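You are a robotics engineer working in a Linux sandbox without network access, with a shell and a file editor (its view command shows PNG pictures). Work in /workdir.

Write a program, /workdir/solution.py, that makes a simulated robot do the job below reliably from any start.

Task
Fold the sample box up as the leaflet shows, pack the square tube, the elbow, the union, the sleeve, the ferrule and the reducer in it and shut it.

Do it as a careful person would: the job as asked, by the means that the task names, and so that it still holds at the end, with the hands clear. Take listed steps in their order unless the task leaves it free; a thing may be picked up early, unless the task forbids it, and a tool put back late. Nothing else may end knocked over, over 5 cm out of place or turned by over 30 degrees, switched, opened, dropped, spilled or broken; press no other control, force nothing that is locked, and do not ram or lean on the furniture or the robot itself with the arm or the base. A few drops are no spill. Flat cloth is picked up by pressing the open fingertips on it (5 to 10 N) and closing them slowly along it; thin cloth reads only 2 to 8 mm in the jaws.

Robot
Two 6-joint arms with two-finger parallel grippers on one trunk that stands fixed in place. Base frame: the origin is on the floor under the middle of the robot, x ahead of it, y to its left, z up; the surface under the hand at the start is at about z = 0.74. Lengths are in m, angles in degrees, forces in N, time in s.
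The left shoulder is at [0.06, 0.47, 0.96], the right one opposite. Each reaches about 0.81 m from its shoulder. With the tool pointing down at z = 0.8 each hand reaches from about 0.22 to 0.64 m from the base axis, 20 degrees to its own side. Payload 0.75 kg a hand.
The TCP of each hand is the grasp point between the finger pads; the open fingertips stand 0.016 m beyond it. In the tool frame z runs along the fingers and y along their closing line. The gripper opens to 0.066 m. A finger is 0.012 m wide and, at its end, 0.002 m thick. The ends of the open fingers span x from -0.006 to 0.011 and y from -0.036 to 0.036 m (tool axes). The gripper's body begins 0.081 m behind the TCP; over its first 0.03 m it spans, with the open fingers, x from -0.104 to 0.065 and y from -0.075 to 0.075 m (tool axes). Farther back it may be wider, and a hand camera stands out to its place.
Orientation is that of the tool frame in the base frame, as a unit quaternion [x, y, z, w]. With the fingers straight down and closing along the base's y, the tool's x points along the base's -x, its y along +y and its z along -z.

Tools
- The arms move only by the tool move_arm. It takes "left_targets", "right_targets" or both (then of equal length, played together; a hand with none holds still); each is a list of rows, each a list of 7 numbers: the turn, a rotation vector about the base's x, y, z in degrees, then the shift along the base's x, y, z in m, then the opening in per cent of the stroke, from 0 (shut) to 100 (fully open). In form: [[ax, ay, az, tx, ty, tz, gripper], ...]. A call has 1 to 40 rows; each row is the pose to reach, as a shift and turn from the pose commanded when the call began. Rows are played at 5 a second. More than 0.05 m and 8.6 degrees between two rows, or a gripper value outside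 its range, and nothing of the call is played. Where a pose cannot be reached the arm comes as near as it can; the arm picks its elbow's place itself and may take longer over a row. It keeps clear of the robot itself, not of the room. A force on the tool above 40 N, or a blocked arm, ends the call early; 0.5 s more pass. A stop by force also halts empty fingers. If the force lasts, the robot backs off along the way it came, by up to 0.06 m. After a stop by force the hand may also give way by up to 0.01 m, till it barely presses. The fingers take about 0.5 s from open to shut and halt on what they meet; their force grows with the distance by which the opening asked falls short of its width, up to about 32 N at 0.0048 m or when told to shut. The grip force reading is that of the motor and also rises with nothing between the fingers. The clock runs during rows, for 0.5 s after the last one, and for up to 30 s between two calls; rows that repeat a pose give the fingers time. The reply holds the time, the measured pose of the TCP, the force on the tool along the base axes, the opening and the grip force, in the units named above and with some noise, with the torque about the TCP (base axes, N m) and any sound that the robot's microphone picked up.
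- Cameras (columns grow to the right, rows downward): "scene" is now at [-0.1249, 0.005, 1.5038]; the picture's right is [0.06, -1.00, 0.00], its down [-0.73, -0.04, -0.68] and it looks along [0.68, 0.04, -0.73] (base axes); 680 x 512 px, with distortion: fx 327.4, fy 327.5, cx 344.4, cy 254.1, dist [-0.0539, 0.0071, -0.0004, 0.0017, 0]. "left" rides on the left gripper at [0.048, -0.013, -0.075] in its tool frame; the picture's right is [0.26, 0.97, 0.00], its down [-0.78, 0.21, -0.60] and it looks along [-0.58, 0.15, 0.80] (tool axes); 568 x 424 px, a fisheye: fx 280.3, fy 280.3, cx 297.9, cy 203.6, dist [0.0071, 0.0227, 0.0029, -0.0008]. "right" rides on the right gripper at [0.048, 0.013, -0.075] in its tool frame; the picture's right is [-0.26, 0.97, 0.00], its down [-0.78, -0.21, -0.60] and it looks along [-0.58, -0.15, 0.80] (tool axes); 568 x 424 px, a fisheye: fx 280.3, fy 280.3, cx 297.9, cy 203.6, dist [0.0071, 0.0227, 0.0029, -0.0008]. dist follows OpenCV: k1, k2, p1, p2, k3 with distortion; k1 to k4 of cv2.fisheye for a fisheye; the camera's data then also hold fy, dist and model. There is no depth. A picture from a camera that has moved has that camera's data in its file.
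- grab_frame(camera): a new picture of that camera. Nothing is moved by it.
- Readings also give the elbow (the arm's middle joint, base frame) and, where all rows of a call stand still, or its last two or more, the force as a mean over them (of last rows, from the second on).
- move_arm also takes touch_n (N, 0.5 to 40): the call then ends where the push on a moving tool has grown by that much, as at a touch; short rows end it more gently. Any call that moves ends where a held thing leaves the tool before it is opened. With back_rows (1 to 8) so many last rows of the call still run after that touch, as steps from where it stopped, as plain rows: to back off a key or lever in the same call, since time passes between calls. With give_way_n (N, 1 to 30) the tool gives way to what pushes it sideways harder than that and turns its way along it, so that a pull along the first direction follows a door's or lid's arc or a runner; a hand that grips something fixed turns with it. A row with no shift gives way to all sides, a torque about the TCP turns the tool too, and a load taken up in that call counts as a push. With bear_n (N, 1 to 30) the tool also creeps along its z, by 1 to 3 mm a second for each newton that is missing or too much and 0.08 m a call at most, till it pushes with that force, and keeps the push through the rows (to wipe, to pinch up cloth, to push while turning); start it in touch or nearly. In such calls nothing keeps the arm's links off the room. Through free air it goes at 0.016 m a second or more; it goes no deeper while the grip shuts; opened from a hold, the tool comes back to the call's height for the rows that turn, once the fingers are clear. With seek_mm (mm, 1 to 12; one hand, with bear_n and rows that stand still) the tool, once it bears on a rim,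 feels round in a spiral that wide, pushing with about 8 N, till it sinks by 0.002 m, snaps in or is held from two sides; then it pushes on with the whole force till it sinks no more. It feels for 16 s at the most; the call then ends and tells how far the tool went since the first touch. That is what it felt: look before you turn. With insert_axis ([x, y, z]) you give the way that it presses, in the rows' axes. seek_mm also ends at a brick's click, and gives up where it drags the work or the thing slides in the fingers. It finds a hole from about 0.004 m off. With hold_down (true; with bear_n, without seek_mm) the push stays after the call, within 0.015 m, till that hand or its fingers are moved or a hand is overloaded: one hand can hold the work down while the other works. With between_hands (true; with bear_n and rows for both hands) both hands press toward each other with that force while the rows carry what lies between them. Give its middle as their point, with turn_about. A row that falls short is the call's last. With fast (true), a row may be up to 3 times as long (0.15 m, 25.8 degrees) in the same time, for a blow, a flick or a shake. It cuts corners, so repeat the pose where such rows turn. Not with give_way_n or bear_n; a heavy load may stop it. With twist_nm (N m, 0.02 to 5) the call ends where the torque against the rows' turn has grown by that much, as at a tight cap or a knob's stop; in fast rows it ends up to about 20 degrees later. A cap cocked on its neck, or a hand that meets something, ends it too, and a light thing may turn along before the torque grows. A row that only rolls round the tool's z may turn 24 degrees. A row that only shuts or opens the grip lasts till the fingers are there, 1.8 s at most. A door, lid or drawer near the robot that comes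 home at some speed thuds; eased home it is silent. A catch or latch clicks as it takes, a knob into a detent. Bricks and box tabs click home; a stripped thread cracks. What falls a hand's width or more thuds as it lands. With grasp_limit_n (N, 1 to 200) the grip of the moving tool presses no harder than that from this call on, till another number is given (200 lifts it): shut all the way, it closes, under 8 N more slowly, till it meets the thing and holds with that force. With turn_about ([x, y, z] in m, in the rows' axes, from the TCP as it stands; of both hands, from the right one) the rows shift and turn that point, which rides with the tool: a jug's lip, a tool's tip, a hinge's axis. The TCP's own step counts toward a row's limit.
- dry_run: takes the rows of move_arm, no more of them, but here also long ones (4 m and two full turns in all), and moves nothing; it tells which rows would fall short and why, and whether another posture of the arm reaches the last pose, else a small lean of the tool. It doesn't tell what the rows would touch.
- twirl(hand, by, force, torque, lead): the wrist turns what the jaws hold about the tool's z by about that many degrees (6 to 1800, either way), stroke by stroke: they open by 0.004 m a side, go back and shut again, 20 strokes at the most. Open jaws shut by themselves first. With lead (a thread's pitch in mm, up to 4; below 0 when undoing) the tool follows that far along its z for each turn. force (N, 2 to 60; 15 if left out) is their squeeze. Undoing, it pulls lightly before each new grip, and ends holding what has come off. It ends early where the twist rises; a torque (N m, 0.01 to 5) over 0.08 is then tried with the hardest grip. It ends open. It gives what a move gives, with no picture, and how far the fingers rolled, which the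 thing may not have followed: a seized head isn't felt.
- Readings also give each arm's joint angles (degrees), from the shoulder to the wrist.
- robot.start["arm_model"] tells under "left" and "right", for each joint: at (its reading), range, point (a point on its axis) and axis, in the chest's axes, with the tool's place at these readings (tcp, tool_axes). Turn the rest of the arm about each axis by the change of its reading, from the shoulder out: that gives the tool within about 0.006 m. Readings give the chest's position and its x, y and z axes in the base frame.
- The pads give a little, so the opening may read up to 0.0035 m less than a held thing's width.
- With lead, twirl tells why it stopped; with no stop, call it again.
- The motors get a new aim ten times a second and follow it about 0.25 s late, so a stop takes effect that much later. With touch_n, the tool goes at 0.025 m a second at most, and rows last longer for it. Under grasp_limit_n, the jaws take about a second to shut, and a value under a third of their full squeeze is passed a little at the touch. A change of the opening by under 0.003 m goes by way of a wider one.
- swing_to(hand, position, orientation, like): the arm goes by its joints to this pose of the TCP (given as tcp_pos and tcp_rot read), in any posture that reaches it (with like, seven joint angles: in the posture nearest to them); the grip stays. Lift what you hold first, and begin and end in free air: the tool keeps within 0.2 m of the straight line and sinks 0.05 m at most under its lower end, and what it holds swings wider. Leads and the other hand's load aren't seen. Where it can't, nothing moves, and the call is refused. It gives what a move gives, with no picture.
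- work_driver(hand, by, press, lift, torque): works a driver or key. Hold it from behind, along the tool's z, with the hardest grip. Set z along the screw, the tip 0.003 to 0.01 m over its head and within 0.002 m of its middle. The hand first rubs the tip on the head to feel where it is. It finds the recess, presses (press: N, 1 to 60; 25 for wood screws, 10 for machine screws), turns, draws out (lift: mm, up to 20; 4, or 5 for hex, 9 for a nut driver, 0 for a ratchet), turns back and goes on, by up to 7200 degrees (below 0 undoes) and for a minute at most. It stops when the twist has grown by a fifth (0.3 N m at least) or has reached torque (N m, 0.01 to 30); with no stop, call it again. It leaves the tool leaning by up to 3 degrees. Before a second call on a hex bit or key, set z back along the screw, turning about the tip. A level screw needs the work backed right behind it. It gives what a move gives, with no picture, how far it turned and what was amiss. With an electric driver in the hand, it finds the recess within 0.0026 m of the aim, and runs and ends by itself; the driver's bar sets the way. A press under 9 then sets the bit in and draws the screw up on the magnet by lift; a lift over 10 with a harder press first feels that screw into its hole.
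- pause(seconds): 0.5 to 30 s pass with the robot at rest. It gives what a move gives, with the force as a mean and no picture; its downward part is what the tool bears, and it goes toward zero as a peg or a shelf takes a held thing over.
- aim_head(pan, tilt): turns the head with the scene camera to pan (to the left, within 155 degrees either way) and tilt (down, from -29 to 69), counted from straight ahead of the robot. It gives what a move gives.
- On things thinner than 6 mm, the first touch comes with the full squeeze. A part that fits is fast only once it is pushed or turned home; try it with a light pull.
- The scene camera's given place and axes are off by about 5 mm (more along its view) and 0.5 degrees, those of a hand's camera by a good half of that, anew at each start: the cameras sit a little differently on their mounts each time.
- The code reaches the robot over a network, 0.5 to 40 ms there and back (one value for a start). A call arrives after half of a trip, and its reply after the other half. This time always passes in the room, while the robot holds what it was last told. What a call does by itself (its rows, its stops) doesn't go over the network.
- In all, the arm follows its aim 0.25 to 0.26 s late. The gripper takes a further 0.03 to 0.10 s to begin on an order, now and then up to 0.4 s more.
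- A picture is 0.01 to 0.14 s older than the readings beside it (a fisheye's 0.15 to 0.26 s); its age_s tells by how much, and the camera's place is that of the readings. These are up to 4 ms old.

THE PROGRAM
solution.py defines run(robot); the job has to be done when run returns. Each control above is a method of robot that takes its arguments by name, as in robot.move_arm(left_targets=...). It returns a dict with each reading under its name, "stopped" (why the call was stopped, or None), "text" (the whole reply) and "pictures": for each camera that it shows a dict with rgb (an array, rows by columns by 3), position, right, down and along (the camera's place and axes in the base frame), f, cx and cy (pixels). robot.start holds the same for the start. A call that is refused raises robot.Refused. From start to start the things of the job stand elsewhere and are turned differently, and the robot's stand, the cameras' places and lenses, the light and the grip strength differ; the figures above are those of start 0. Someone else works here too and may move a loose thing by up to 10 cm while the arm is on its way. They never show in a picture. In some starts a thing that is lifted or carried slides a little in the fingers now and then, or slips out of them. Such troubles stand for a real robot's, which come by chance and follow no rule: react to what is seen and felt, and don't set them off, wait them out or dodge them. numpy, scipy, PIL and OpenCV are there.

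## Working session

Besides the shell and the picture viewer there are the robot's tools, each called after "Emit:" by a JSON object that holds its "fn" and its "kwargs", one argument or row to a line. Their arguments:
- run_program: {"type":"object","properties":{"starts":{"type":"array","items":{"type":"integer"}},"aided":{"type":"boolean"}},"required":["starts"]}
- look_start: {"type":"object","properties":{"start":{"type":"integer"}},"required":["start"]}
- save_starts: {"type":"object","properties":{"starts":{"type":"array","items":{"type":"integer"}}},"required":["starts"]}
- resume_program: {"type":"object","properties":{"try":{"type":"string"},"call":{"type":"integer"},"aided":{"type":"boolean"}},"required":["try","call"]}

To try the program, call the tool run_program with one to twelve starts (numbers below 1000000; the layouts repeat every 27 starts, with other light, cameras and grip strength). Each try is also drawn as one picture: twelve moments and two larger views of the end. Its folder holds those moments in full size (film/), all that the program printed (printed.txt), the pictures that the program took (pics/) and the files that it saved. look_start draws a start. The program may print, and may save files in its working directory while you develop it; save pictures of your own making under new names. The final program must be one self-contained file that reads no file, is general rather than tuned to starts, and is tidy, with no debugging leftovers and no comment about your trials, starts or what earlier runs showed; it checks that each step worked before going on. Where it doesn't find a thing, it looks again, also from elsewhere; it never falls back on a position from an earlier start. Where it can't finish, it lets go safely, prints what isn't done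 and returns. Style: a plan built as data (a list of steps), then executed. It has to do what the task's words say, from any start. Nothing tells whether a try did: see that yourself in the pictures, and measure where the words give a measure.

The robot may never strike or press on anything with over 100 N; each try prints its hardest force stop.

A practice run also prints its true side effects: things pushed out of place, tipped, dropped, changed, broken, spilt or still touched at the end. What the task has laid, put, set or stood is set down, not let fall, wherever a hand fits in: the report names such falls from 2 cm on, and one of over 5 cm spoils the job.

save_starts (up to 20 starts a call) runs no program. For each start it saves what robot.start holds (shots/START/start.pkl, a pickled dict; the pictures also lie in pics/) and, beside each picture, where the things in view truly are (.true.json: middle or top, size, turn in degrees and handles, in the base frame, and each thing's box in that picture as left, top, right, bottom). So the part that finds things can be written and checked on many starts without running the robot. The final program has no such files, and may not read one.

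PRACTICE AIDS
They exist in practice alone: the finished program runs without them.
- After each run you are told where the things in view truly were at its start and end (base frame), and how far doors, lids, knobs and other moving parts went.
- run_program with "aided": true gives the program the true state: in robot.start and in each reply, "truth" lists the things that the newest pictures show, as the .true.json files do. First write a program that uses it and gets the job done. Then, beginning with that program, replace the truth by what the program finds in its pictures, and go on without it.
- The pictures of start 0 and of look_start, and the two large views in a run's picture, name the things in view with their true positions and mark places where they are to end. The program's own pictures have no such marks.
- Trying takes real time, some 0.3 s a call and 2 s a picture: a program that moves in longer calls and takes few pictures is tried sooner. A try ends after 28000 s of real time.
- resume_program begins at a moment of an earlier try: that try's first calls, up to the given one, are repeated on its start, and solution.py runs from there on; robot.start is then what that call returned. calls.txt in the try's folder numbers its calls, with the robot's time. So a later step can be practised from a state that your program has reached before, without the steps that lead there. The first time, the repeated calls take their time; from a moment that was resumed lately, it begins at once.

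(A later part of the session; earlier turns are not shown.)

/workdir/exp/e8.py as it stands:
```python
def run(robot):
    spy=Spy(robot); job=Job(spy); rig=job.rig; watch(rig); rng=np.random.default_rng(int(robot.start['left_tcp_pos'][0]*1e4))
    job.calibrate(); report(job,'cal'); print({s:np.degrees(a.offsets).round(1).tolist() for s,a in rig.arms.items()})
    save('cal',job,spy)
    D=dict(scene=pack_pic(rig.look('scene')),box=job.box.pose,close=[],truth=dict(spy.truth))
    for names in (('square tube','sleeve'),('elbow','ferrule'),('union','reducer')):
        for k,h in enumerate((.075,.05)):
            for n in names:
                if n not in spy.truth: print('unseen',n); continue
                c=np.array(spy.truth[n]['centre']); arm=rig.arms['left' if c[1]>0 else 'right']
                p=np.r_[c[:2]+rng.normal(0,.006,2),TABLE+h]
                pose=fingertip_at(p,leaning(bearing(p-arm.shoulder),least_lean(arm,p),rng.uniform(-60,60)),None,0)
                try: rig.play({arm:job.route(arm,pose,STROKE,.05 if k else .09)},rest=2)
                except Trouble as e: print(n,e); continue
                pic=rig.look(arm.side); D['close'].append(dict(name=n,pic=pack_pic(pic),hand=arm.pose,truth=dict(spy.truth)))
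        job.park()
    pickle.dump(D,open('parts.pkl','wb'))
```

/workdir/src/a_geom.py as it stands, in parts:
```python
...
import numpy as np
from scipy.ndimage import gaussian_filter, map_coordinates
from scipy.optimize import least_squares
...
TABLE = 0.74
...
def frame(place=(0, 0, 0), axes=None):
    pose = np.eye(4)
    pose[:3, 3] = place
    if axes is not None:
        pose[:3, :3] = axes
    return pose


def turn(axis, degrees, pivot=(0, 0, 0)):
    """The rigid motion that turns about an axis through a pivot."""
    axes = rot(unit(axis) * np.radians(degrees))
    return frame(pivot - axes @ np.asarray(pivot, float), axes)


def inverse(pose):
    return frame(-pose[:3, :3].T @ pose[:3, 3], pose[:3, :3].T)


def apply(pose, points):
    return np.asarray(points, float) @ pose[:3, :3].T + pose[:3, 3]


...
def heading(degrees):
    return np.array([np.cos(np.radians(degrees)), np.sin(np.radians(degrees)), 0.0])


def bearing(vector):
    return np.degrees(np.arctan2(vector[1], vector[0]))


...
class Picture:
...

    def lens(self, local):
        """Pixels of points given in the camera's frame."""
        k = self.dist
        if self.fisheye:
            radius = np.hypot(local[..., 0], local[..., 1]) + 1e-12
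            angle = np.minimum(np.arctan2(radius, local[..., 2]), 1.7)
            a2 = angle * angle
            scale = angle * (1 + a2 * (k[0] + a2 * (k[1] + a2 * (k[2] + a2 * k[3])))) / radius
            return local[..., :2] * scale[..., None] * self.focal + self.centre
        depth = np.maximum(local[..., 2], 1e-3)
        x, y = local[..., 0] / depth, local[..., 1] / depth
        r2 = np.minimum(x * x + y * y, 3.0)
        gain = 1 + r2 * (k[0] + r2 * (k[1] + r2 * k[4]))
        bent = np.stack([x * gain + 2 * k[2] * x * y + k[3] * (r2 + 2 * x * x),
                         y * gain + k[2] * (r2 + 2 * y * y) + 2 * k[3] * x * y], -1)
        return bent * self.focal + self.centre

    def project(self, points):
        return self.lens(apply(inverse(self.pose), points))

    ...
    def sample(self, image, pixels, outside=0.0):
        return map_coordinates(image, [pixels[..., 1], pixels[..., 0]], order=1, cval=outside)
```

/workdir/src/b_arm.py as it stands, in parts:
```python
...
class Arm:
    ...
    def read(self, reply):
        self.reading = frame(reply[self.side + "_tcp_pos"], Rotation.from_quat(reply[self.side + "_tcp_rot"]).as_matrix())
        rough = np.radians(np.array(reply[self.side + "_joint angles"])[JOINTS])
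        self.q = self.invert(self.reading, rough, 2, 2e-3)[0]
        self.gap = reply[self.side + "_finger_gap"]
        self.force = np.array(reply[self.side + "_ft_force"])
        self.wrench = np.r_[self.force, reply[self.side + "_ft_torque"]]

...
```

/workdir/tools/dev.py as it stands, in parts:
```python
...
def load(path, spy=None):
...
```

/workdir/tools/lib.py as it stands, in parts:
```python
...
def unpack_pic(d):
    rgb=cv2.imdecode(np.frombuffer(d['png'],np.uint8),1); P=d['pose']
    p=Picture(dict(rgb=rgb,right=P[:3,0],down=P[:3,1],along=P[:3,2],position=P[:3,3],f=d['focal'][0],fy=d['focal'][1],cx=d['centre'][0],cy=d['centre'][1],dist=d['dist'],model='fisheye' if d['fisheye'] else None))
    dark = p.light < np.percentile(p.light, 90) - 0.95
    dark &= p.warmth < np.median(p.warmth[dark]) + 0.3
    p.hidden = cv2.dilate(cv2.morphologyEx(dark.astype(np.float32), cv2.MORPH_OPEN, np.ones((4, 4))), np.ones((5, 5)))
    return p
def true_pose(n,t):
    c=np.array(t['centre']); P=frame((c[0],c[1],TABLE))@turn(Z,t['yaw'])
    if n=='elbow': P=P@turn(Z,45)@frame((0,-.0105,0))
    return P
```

```bash
cd /workdir && cat > src/f_parts.py <<'E'


# ---------------------------------------------------------------- the parts

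def ring(centre, axis, radius, corners=24, phase=0.0):
    """The corners of a regular polygon round an axis that is level or upright."""
    first = X if abs(axis[2]) > 0.9 else np.cross(Z, axis)
    angles = np.radians(phase + np.arange(corners) * 360 / corners)[:, None]
    return np.add(centre, radius * (first * np.cos(angles) + np.cross(axis, first) * np.sin(angles)))


def turned(*profile):
    """The rings of an upright round part, from pairs of height and radius."""
    return [ring(Z * height, Z, radius) for height, radius in profile]


def bent_pipe(bend, socket):
    stations = [(-45, -socket), (-45, -socket / 2), *((angle, 0) for angle in range(-45, 46, 15)), (45, socket / 2), (45, socket)]
    return [ring(bend * (Y + heading(angle - 90)) + heading(angle) * more + Z * 0.012, heading(angle), 0.0115, 16)
            for angle, more in stations]


class Kind:
    """A kind of part. Its frame lies on the table under the place to grip it, with y along the jaws' closing line.

    rings are cross sections that span its shape; after a turn by period it looks the same (0 if it is round).
    The jaws meet its width with the fingertips at height. Each colour of its palette is given like PLAIN's.
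    """

    def __init__(self, rings, period, width, height, palette):
        self.rings, self.period, self.width, self.height, self.palette = rings, period, width, height, palette
        self.points = np.vstack(rings)

    def yaws(self, step):
        return np.arange(0, self.period or 1, step)


# Colours against the table's: log red/green, log green/blue, log brightness, and how far each may stray.
PLAIN = [((0, 0, -0.08), (0.05, 0.06, 0.22)), ((0.18, 0.23, -0.15), (0.05, 0.06, 0.4))]
BORE = ((0, 0, -2.3), (0.15, 0.2, 0.7))
KINDS = {
    "square tube": Kind([ring((x, 0, 0.01), X, 0.0141, 4, 45) for x in np.linspace(-0.04, 0.04, 17)], 180, 0.02, 0.005,
                        [((0.9, 0, -0.7), (0.35, 0.12, 0.5)), ((0, -0.03, 0.15), (0.05, 0.06, 0.35))]),
    "elbow": Kind(bent_pipe(0.027, 0.017), 360, 0.023, 0.004, [((0.5, 0.38, -0.55), (0.12, 0.12, 0.5))]),
    "union": Kind([ring((x, 0, 0.015), X, *((0.0173, 6) if abs(x) < 0.0075 else (0.0105, 16)))
                   for x in (-0.022, -0.015, -0.008, -0.007, 0, 0.007, 0.008, 0.015, 0.022)], 180, 0.034, 0.006,
                  [((0.02, 0.21, -0.4), (0.04, 0.07, 0.55))]),
    "sleeve": Kind(turned((0, 0.0165), (0.01, 0.0165), (0.02, 0.0165)), 0, 0.033, 0.005,
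                   [((0.18, 0.45, -0.75), (0.07, 0.15, 0.4)), ((0.1, 0.2, -1.9), (0.1, 0.15, 0.6))]),
    "ferrule": Kind(turned((0, 0.0252), (0.003, 0.0252), (0.0075, 0.0127), (0.0215, 0.0127)), 0, 0.0254, 0.01,
                    [((0, -0.03, -0.6), (0.05, 0.06, 0.25))]),
    "reducer": Kind(turned((0, 0.0212), (0.006, 0.0212), (0.015, 0.0173), (0.024, 0.0134), (0.03, 0.0134)), 0, 0.042, 0.002,
                    [((0, -0.03, -1.4), (0.06, 0.09, 0.3)), BORE]),
}


class TopView:
    """A square of a picture laid out as seen from above, with its colours taken against those of the table."""

    def __init__(self, picture, centre, half, cell, height=0.01):
        self.eye, self.cell, self.level = picture.pose[:3, 3], cell, TABLE + height
        steps = np.arange(-int(half / cell), int(half / cell) + 1) * cell
        self.places = np.stack(np.broadcast_arrays(centre[0] + steps[:, None], centre[1] + steps, self.level), -1)
        pixels = picture.project(self.places)
        self.colours = np.stack([picture.sample(layer, pixels) for layer in picture.colours()], -1).astype(np.float32)
        self.colours[..., 2] -= cv2.resize(median_filter(cv2.resize(self.colours[..., 2], None, fx=cell / 0.01, fy=cell / 0.01), 13),
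                                           self.colours.shape[:2])
        self.edges = edge_field(self.colours * np.float32([2, 2, 1]), 0.05)

    def likeness(self, palette):
        return np.max([np.exp(-0.5 * (((self.colours - colour) / stray) ** 2).sum(-1)) for colour, stray in palette], 0)

    def template(self, kind, pose):
        """The part's area less its surroundings, and the edges that it shows."""
        reach = int(0.058 / self.cell)

        def shadow(pieces):
            mask = np.zeros((2 * reach + 1,) * 2, np.uint8)
            for piece in pieces:
                sight = apply(pose, piece) - self.eye
                spots = (self.eye + sight * ((self.level - self.eye[2]) / sight[:, 2:]) - pose[:3, 3]) / self.cell + reach
                cv2.fillConvexPoly(mask, cv2.convexHull(np.round(spots[:, 1::-1] * 16).astype(np.int32)), 1, shift=4)
            return gaussian_filter(mask.astype(np.float32), 0.8)

        area = shadow(np.vstack(pair) for pair in zip(kind.rings, kind.rings[1:]))
        rim = gaussian_filter(area, 0.005 / self.cell) * (1 - area)
        edges = edge_field(area[..., None], 0.3) + (0 if kind.period else edge_field(shadow(kind.rings[-1:])[..., None], 0.3))
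        return np.dstack([area / area.sum() - 0.6 * rim / rim.sum(), 0.6 * edges / np.linalg.norm(edges, axis=2).sum()])

    def match(self, kind, yaws, allowed=True):
        """The score and pose of the best fit of a part, among these turns and the allowed places."""
        image = np.dstack([self.likeness(kind.palette) - self.likeness(PLAIN), self.edges]).astype(np.float32)
        middle, best = self.places[len(image) // 2, len(image) // 2] * (1, 1, 0) + Z * TABLE, (-np.inf, None)
        for yaw in yaws:
            template = self.template(kind, frame(middle) @ turn(Z, yaw)).astype(np.float32)
            scores = cv2.matchTemplate(cv2.copyMakeBorder(image, *[len(template) // 2] * 4, cv2.BORDER_REPLICATE), template, cv2.TM_CCORR)
            spot = np.unravel_index(np.where(allowed, scores, -9).argmax(), scores.shape)
            if scores[spot] > best[0]:
                best = (scores[spot], frame([*self.places[spot][:2], TABLE]) @ turn(Z, yaw))
        return best

    def within(self, place, distance):
        return np.linalg.norm(self.places[..., :2] - place[:2], axis=2) < distance


def edge_field(image, soft):
    """Strength (up to 1) and doubled direction of the edges in an image of several layers."""
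    down, right = np.gradient(image, axis=(0, 1))
    return np.stack([(down * down - right * right).sum(-1), 2 * (down * right).sum(-1)], -1) / (
        (down * down + right * right).sum(-1, keepdims=True) + soft ** 2)


def refine_part(picture, kind, pose, distance):
    """Fits a part closely within some distance of a pose. Gives the score and the pose."""
    fine = 0.0008 if picture.fisheye else 0.0015
    for cell, span, yaws in ((0.002, distance, kind.yaws(15)), (fine, 0.008, np.linspace(-12, 12, 9) if kind.period else [0])):
        view = TopView(picture, pose[:3, 3], span + 0.07, cell)
        score, pose = view.match(kind, np.add(yaws, bearing(pose[:3, 0])), view.within(pose[:3, 3], span))
    return score, pose
E
python3 - <<'E'
p='/workdir/src/a_geom.py'; s=open(p).read()
s=s.replace("import gaussian_filter, map_coordinates","import gaussian_filter, map_coordinates, median_filter")
s=s.replace('''    def lens(self, local):''','''    def colours(self):
        """Log red/green and log green/blue, both against the table's, and log brightness."""
        logs = np.log(gaussian_filter(self.rgb.astype(np.float32) + 4, (0.7, 0.7, 0)))
        lit = self.light > np.percentile(self.light, 95) - 0.5
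        table = lit & (self.warmth < np.percentile(self.warmth[lit], 10) + 0.12)
        return [layer - np.median(layer[table]) for layer in (logs[..., 0] - logs[..., 1], logs[..., 1] - logs[..., 2])] + [self.light]

    def lens(self, local):''')
open(p,'w').write(s)
E
cat > /tmp/p6.py <<'E'
exec(open('/workdir/tools/lib.py').read())
import time
np.set_printoptions(precision=1)
rng=np.random.default_rng(0); R={}
def err(n,P,T):
    d=(inverse(T)@P); per=KINDS[n].period
    return np.r_[d[:2,3]*1000,((bearing(d[:3,0])+per/2)%per-per/2) if per else 0]
t0=time.time()
for s in (5,10,19,21):
    D=pickle.load(open(f'/workdir/runs/049_start{s}/parts.pkl','rb')); off=(D['box'][:3,3]-D['truth']['sample box']['centre'])*[1,1,0]
    for c in [dict(pic=D['scene'],name=n,truth=D['truth']) for n in KINDS]+D['close']:
        p=unpack_pic(c['pic']); n=c['name']; T=frame(off)@true_pose(n,c['truth'][n])
        G=frame(T[:3,3]+np.r_[rng.normal(0,.012,2),0])
        sc,P=refine_part(p,KINDS[n],G,.05)
        other=max(refine_part(p,KINDS[m],T,.012)[0] for m in KINDS if m!=n)
        R.setdefault((p.fisheye,n),[]).append((sc,other,*err(n,P,T)))
for k,v in sorted(R.items()):
    v=np.array(v); print(k,'score',v[:,0].round(2).tolist(),'other',v[:,1].max().round(2),'err',np.abs(v[:,2:]).max(0),v[:,2:].mean(0))
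print(time.time()-t0)
E
python3 /tmp/p6.py
```

```text
(False, 'elbow') score [1.01, 0.85, 0.92, 0.94] other 0.42 err [3.6 4.6 5. ] [-1.8  1.8 -1.8]
(False, 'ferrule') score [1.12, 1.11, 1.2, 1.22] other 0.64 err [6.3 2.4 0. ] [ 2.7 -1.3  0. ]
(False, 'reducer') score [0.99, 1.42, 1.43, 1.36] other 0.88 err [3.2 4.6 0. ] [0.5 0.  0. ]
(False, 'sleeve') score [0.89, 0.97, 1.01, 0.93] other 0.54 err [4.9 4.1 0. ] [-2.   1.3  0. ]
(False, 'square tube') score [0.59, 0.74, 0.75, 0.55] other 0.32 err [3.3 8.2 2. ] [ 1.3 -1.8  0.5]
(False, 'union') score [0.83, 0.85, 0.71, 0.82] other 0.53 err [ 7.5 15.1 28. ] [-0.2  5.5  9.2]
(True, 'elbow') score [1.31, 1.24, 1.24, 1.19, 1.31, 1.22, 1.27, 1.27] other 0.48 err [4.3 2.6 4. ] [-0.1  0.6  1.6]
(True, 'ferrule') score [0.85, 0.99, 1.21, 0.81, 0.99, 0.91, 1.25, 0.8] other 0.87 err [5.7 2.4 0. ] [ 1.5 -1.2  0. ]
(True, 'reducer') score [1.17, 1.19, 1.44, 1.47, 1.42, 1.39, 1.29, 1.35] other 0.82 err [3.9 4.3 0. ] [-0.5  0.8  0. ]
(True, 'sleeve') score [1.22, 1.19, 1.27, 1.24, 1.21, 1.23, 1.0, 1.13] other 0.81 err [2.3 4.6 0. ] [0.1 0.9 0. ]
(True, 'square tube') score [0.79, 0.67, 0.71, 0.73, 0.47, 0.81, 0.61, 0.62] other 0.38 err [ 3.2 50.9 19. ] [ 1.3  4.5 -2.1]
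(True, 'union') score [1.38, 1.39, 1.26, 1.27, 1.3, 1.1, 1.41, 1.46] other 0.55 err [3.9 2.8 2. ] [-0.3  0.6  1. ]
103.97573590278625
```

```bash
cd /workdir && wc -l src/*.py tools/*.py && cat src/a_geom.py src/b_arm.py
```

```text
  152 src/a_geom.py
  177 src/b_arm.py
  216 src/c_box.py
  140 src/d_rig.py
   52 src/e_calib.py
  119 src/f_parts.py
   36 src/f_track.py
  336 src/g_job.py
   36 tools/ba.py
    6 tools/build.py
   33 tools/cam.py
  111 tools/dev.py
   53 tools/flat.py
   23 tools/fric.py
   25 tools/kin.py
   25 tools/kp.py
   22 tools/lib.py
   16 tools/mont.py
   15 tools/resid.py
 1593 total
import re

import cv2
import numpy as np
from scipy.ndimage import gaussian_filter, map_coordinates, median_filter
from scipy.optimize import least_squares
from scipy.spatial.transform import Rotation

TABLE = 0.74
CARD = 0.0016
X, Y, Z = np.eye(3)


class Trouble(Exception):
    """A step that could not be done."""


class Halted(Trouble):
    """A move that ended early."""


# ---------------------------------------------------------------- geometry

def unit(v):
    v = np.asarray(v, float)
    return v / (np.linalg.norm(v, axis=-1, keepdims=True) + 1e-12)


def rot(vector):
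    """Rotation matrix of a rotation vector in radians."""
    return cv2.Rodrigues(np.asarray(vector, float))[0]


def rotvec(matrix):
    return Rotation.from_matrix(matrix).as_rotvec()


def frame(place=(0, 0, 0), axes=None):
    pose = np.eye(4)
    pose[:3, 3] = place
    if axes is not None:
        pose[:3, :3] = axes
    return pose


def turn(axis, degrees, pivot=(0, 0, 0)):
    """The rigid motion that turns about an axis through a pivot."""
    axes = rot(unit(axis) * np.radians(degrees))
    return frame(pivot - axes @ np.asarray(pivot, float), axes)


def inverse(pose):
    return frame(-pose[:3, :3].T @ pose[:3, 3], pose[:3, :3].T)


def apply(pose, points):
    return np.asarray(points, float) @ pose[:3, :3].T + pose[:3, 3]


def twist(values):
    """A small motion given as rotation vector and shift."""
    return frame(values[3:6], rot(values[:3]))


def blend(first, second, share):
    step = rotvec(second[:3, :3] @ first[:3, :3].T)
    return frame(first[:3, 3] + share * (second[:3, 3] - first[:3, 3]), rot(step * share) @ first[:3, :3])


def apart(first, second):
    """Distance and angle (degrees) between two poses."""
    return (np.linalg.norm(first[:3, 3] - second[:3, 3]),
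            np.degrees(np.linalg.norm(rotvec(second[:3, :3] @ first[:3, :3].T))))


def wrap(degrees):
    return (degrees + 180) % 360 - 180


def heading(degrees):
    return np.array([np.cos(np.radians(degrees)), np.sin(np.radians(degrees)), 0.0])


def bearing(vector):
    return np.degrees(np.arctan2(vector[1], vector[0]))


def tool_axes(along, closing):
    """Tool axes with the fingers along one direction and their closing line nearest to another."""
    z = unit(along)
    y = unit(closing - z * np.dot(closing, z))
    return np.column_stack([np.cross(y, z), y, z])


# ---------------------------------------------------------------- pictures

class Picture:
    """One picture with its lens, its pose in the room and two maps: log brightness and log red/blue."""

    def __init__(self, data):
        self.rgb = np.asarray(data["rgb"])[..., :3]
        axes = Rotation.from_matrix(np.column_stack([data["right"], data["down"], data["along"]])).as_matrix()
        self.pose = frame(data["position"], axes)
        self.focal = np.array([data["f"], data.get("fy", data["f"])], float)
        self.centre = np.array([data["cx"], data["cy"]], float)
        self.dist = np.array(data.get("dist", np.zeros(5)), float)
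        self.fisheye = data.get("model") == "fisheye"
        values = self.rgb.astype(np.float32) + 4
        self.warmth = gaussian_filter(np.log(values[..., 0] / values[..., 2]), 0.8)
        self.light = gaussian_filter(np.log(values.mean(2)), 0.7)
        self.hidden = np.zeros(self.light.shape, np.float32)

    def colours(self):
        """Log red/green and log green/blue, both against the table's, and log brightness."""
        logs = np.log(gaussian_filter(self.rgb.astype(np.float32) + 4, (0.7, 0.7, 0)))
        lit = self.light > np.percentile(self.light, 95) - 0.5
        table = lit & (self.warmth < np.percentile(self.warmth[lit], 10) + 0.12)
        return [layer - np.median(layer[table]) for layer in (logs[..., 0] - logs[..., 1], logs[..., 1] - logs[..., 2])] + [self.light]

    def lens(self, local):
        """Pixels of points given in the camera's frame."""
        k = self.dist
        if self.fisheye:
            radius = np.hypot(local[..., 0], local[..., 1]) + 1e-12
            angle = np.minimum(np.arctan2(radius, local[..., 2]), 1.7)
            a2 = angle * angle
            scale = angle * (1 + a2 * (k[0] + a2 * (k[1] + a2 * (k[2] + a2 * k[3])))) / radius
            return local[..., :2] * scale[..., None] * self.focal + self.centre
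        depth = np.maximum(local[..., 2], 1e-3)
        x, y = local[..., 0] / depth, local[..., 1] / depth
        r2 = np.minimum(x * x + y * y, 3.0)
        gain = 1 + r2 * (k[0] + r2 * (k[1] + r2 * k[4]))
        bent = np.stack([x * gain + 2 * k[2] * x * y + k[3] * (r2 + 2 * x * x),
                         y * gain + k[2] * (r2 + 2 * y * y) + 2 * k[3] * x * y], -1)
        return bent * self.focal + self.centre

    def project(self, points):
        return self.lens(apply(inverse(self.pose), points))

    def rays(self, pixels):
        pixels = np.asarray(pixels, float).reshape(-1, 1, 2)
        matrix = np.array([[self.focal[0], 0, self.centre[0]], [0, self.focal[1], self.centre[1]], [0, 0, 1]])
        undo = cv2.fisheye.undistortPoints if self.fisheye else cv2.undistortPoints
        flat = undo(pixels, matrix, self.dist).reshape(-1, 2)
        return unit(np.column_stack([flat, np.ones(len(flat))])) @ self.pose[:3, :3].T

    def on_plane(self, pixels, height):
        rays = self.rays(pixels)
        return self.pose[:3, 3] + rays * ((height - self.pose[2, 3]) / rays[:, 2])[:, None]

    def sample(self, image, pixels, outside=0.0):
        return map_coordinates(image, [pixels[..., 1], pixels[..., 0]], order=1, cval=outside)


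# ---------------------------------------------------------------- arms

JOINTS = [0, 1, 3, 4, 5, 6]
STROKE = 0.066
TIP = np.array([0.003, 0.0, 0.0168])
MOUNTS = {"left": frame((0.0482, -0.0127, -0.0748), rot((-0.5439, -0.4181, 1.2644))),
          "right": frame((0.0482, 0.0128, -0.0742), rot((-0.4481, -0.5825, 1.7594)))}
FINGER = np.array([(0.008, 0.0, 0.0168), (-0.0019, 0.0, 0.0169), (-0.0273, 0.0069, -0.055), (0.0165, 0.0199, -0.025),
                   (0.008, 0.0024, 0.0168), (-0.0019, 0.002, 0.0169), (-0.013, 0.02, -0.025), (-0.028, 0.026, -0.055),
                   (0.028, 0.0069, -0.042), (0.028, 0.026, -0.042), (0.028, 0.0069, -0.055), (0.028, 0.026, -0.06),
                   (-0.02, 0.008, -0.081), (0.02, 0.008, -0.081), (-0.02, 0.03, -0.081), (0.02, 0.03, -0.081)])
STIFFNESS = np.array([110.0, 265.0, 227.0, 15.0, 37.0, 10.0])


class Arm:
    """Kinematics of one arm, its calibration and the play that friction leaves in its joints."""

    def __init__(self, start, side):
        model = start["arm_model"][side]
        self.side = side
        self.sign = 1 if side == "left" else -1
        self.zero = np.radians(np.array(model["at"])[JOINTS])
        self.limits = np.radians(np.array(model["range"])[JOINTS])
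        self.pivots = np.array(model["point"])[JOINTS] + start["chest position"]
        self.axes = unit(np.array(model["axis"])[JOINTS])
        self.home = frame(np.add(model["tcp"], start["chest position"]),
                          Rotation.from_matrix(np.array(model["tool_axes"]).T).as_matrix())
        self.shoulder = self.pivots[1]
        self.offsets = np.zeros(6)
        self.mount = MOUNTS[side]
        self.way = np.zeros(6)
        self.opening = STROKE
        self.push = np.zeros(3)
        self.read(start)
        self.order = self.reading.copy()
        self.goal, self.aim, self.lost = self.pose, self.q, False

    def chain(self, q):
        """The flange pose at these joint angles, with each joint's axis and a point on it."""
        axes, place = np.eye(3), np.zeros(3)
        lines, points = [], []
        for axis, pivot, angle in zip(self.axes, self.pivots, q - self.zero):
            lines.append(axes @ axis)
            points.append(axes @ pivot + place)
            step = rot(axis * angle)
            place = place + axes @ (pivot - step @ pivot)
            axes = axes @ step
        return frame(place, axes) @ self.home, np.array(lines), np.array(points)

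    def jacobian(self, q):
        pose, lines, points = self.chain(q)
        return pose, np.vstack([np.cross(lines, pose[:3, 3] - points).T, lines.T])

    def invert(self, target, q, rounds=40, damping=2e-6):
        """Joint angles near q that bring the flange to the target, and the error that is left."""
        for _ in range(rounds):
            pose, jacobian = self.jacobian(q)
            error = np.r_[target[:3, 3] - pose[:3, 3], 0.2 * rotvec(target[:3, :3] @ pose[:3, :3].T)]
            if np.linalg.norm(error) < 3e-5:
                break
            jacobian[3:] *= 0.2
            step = jacobian.T @ np.linalg.solve(jacobian @ jacobian.T + damping * np.eye(6), error)
            q = np.clip(q + step * min(1.0, 0.3 / np.abs(step).max()), *self.limits.T)
        return q, np.linalg.norm(error)

    def true_pose(self, q):
        return self.chain(q + self.offsets)[0]

    def solve(self, pose, q):
        """Joint readings at which the fingers truly stand at this pose."""
        q, error = self.invert(pose, q + self.offsets)
        return q - self.offsets, error

    def read(self, reply):
        self.reading = frame(reply[self.side + "_tcp_pos"], Rotation.from_quat(reply[self.side + "_tcp_rot"]).as_matrix())
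        rough = np.radians(np.array(reply[self.side + "_joint angles"])[JOINTS])
        self.q = self.invert(self.reading, rough, 2, 2e-3)[0]
        self.gap = reply[self.side + "_finger_gap"]
        self.force = np.array(reply[self.side + "_ft_force"])
        self.wrench = np.r_[self.force, reply[self.side + "_ft_torque"]]

    @property
    def pose(self):
        return self.true_pose(self.q)

    def lag(self, q):
        """How far each joint sags under the arm's weight, and how far friction makes it trail its order."""
        pose, lines, points = self.chain(q)
        hand = pose[:3, 3] - 0.1 * pose[:3, 2]
        arm_lever = np.cross(0.3 * points[2] + 0.35 * points[4] + 0.35 * hand - points[1], lines[1])[2]
        hand_lever = np.cross(hand - points[4], lines[4])[2]
        return (np.radians([0, 3.6 * arm_lever, 0.33, 0, 2.8 * hand_lever, 0]),
                np.radians([0.14, 0.4 + 1.9 * arm_lever, 0.38, 0.12, 0.22, 0.14]))

    def orders(self, path, pushes):
        """Poses to command so that the joints, lagging by their play, follow a path of joint angles."""
        poses = []
        for q, push in zip(path, pushes):
            aim = q + self.jacobian(q)[1][:3].T @ push / STIFFNESS
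            moved = np.abs(aim - self.aim) > np.radians(0.06)
            self.way, self.aim = np.where(moved, np.sign(aim - self.aim), self.way), np.where(moved, aim, self.aim)
            sag, play = self.lag(q)
            poses.append(self.chain(aim + self.way * play - sag)[0])
        return poses

    def postures(self, pose):
        """The sets of joint readings that reach a pose, elbow up."""
        wrist = pose[:3, 3] - 0.2 * pose[:3, 2] - self.shoulder
        swing = -self.sign * np.arctan2(wrist[1], wrist[0])
        first = self.solve(pose, self.q)
        found = [first[0]] if first[1] < 3e-4 else []
        for roll, pitch, spin in ((0, 1, 0), (0, 1, 2.2), (0, 1, -2.2), (1.5, 1, -1.5), (-1.5, 1, 1.5), (0, -0.5, 1), (0, -0.5, -1)):
            if found:
                break
            q, error = self.solve(pose, np.array([swing, 0.5, 1.5, roll, pitch, spin]))
            found += [q] * bool(error < 3e-4)
        for q in found[:1]:
            flipped = q + self.offsets
            flipped[3:] = flipped[3] + np.pi, -flipped[4], flipped[5] + np.pi
            flipped[[3, 5]] = (flipped[[3, 5]] + np.pi) % (2 * np.pi) - np.pi
            other, error = self.solve(pose, flipped - self.offsets)
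            found += [other] * bool(error < 3e-4)
        return found


def finger_points(gap):
    """The corners of both fingers in the tool's frame."""
    return np.array([(FINGER + (0, gap / 2, 0)) * (1, side, 1) for side in (-1, 1)])


def hand_blocks(gap):
    """The hand as blocks in the tool's frame, each by two opposite corners."""
    return np.array([[(-0.033, -0.075, -0.115), (0.033, 0.075, -0.081)], [(-0.104, -0.022, -0.135), (-0.04, 0.022, -0.085)],
                     [(0.03, -0.025, -0.1), (0.065, 0.025, -0.07)], [(-0.03, -0.03, -0.24), (0.03, 0.03, -0.12)],
                     [(-0.028, -gap / 2 - 0.027, -0.081), (0.028, gap / 2 + 0.027, -0.04)],
                     [(-0.01, -gap / 2 - 0.012, -0.04), (0.014, gap / 2 + 0.012, 0.017)]])


def hand_points(gap):
    grid = np.array(np.meshgrid(*[np.linspace(0, 1, 5)] * 3)).reshape(3, -1).T
    return np.vstack([low + grid * (high - low) for low, high in hand_blocks(gap)])


def hand_distance(points, pose, gap):
    """How near some points come to a hand."""
    local, blocks = apply(inverse(pose), points)[:, None], hand_blocks(gap)
    return np.linalg.norm(np.maximum(np.maximum(blocks[:, 0] - local, local - blocks[:, 1]), 0), axis=2).min()


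def fit_mount(pictures, side):
    """Where the hand's camera sits on the tool, from the outline of the open fingertips."""
    light = np.exp(np.percentile([picture.light for picture in pictures], 75, axis=0))
    places, ways = [], []
    for sign, corners in zip((-1, 1), finger_points(STROKE)):
        for first, second, count, sense in ((4, 3, 14, -1), (0, 1, 6, 1), (1, 2, 18, 1)):
            for share in np.linspace(0.12, 0.8, count):
                places.append(corners[first] + share * (corners[second] - corners[first]))
                ways.append((corners[second] - corners[first]) * sign * sense)
    places, ways = np.array(places), np.array(ways)

    def pixels(shift, points):
        return pictures[0].lens(apply(inverse(MOUNTS[side]), points - shift))

    shift = np.zeros(3)
    for span in (32, 24, 16, 10, 6, 3):
        spots = pixels(shift, places)
        across = unit((pixels(shift, places + 1e-3 * ways) - spots) @ [[0, 1], [-1, 0]])
        steps = np.arange(-span - 2, span + 2.01, 0.25)
        profile = pictures[0].sample(light, spots[:, None] + across[:, None] * steps[:, None])
        rise = (profile[:, 12:-4] - profile[:, 4:-12]) * (profile[:, :-16] < 0.7 * profile[:, 16:])
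        found = spots + across * steps[8:-8][rise.argmax(1)][:, None]
        clear = rise.max(1) > 15
        shift = least_squares(lambda s: np.r_[((pixels(s, places) - found) * across).sum(1) * clear, s / 0.01],
                              shift, x_scale=0.001, loss="cauchy", f_scale=span / 5).x
    return frame(shift) @ MOUNTS[side]
```

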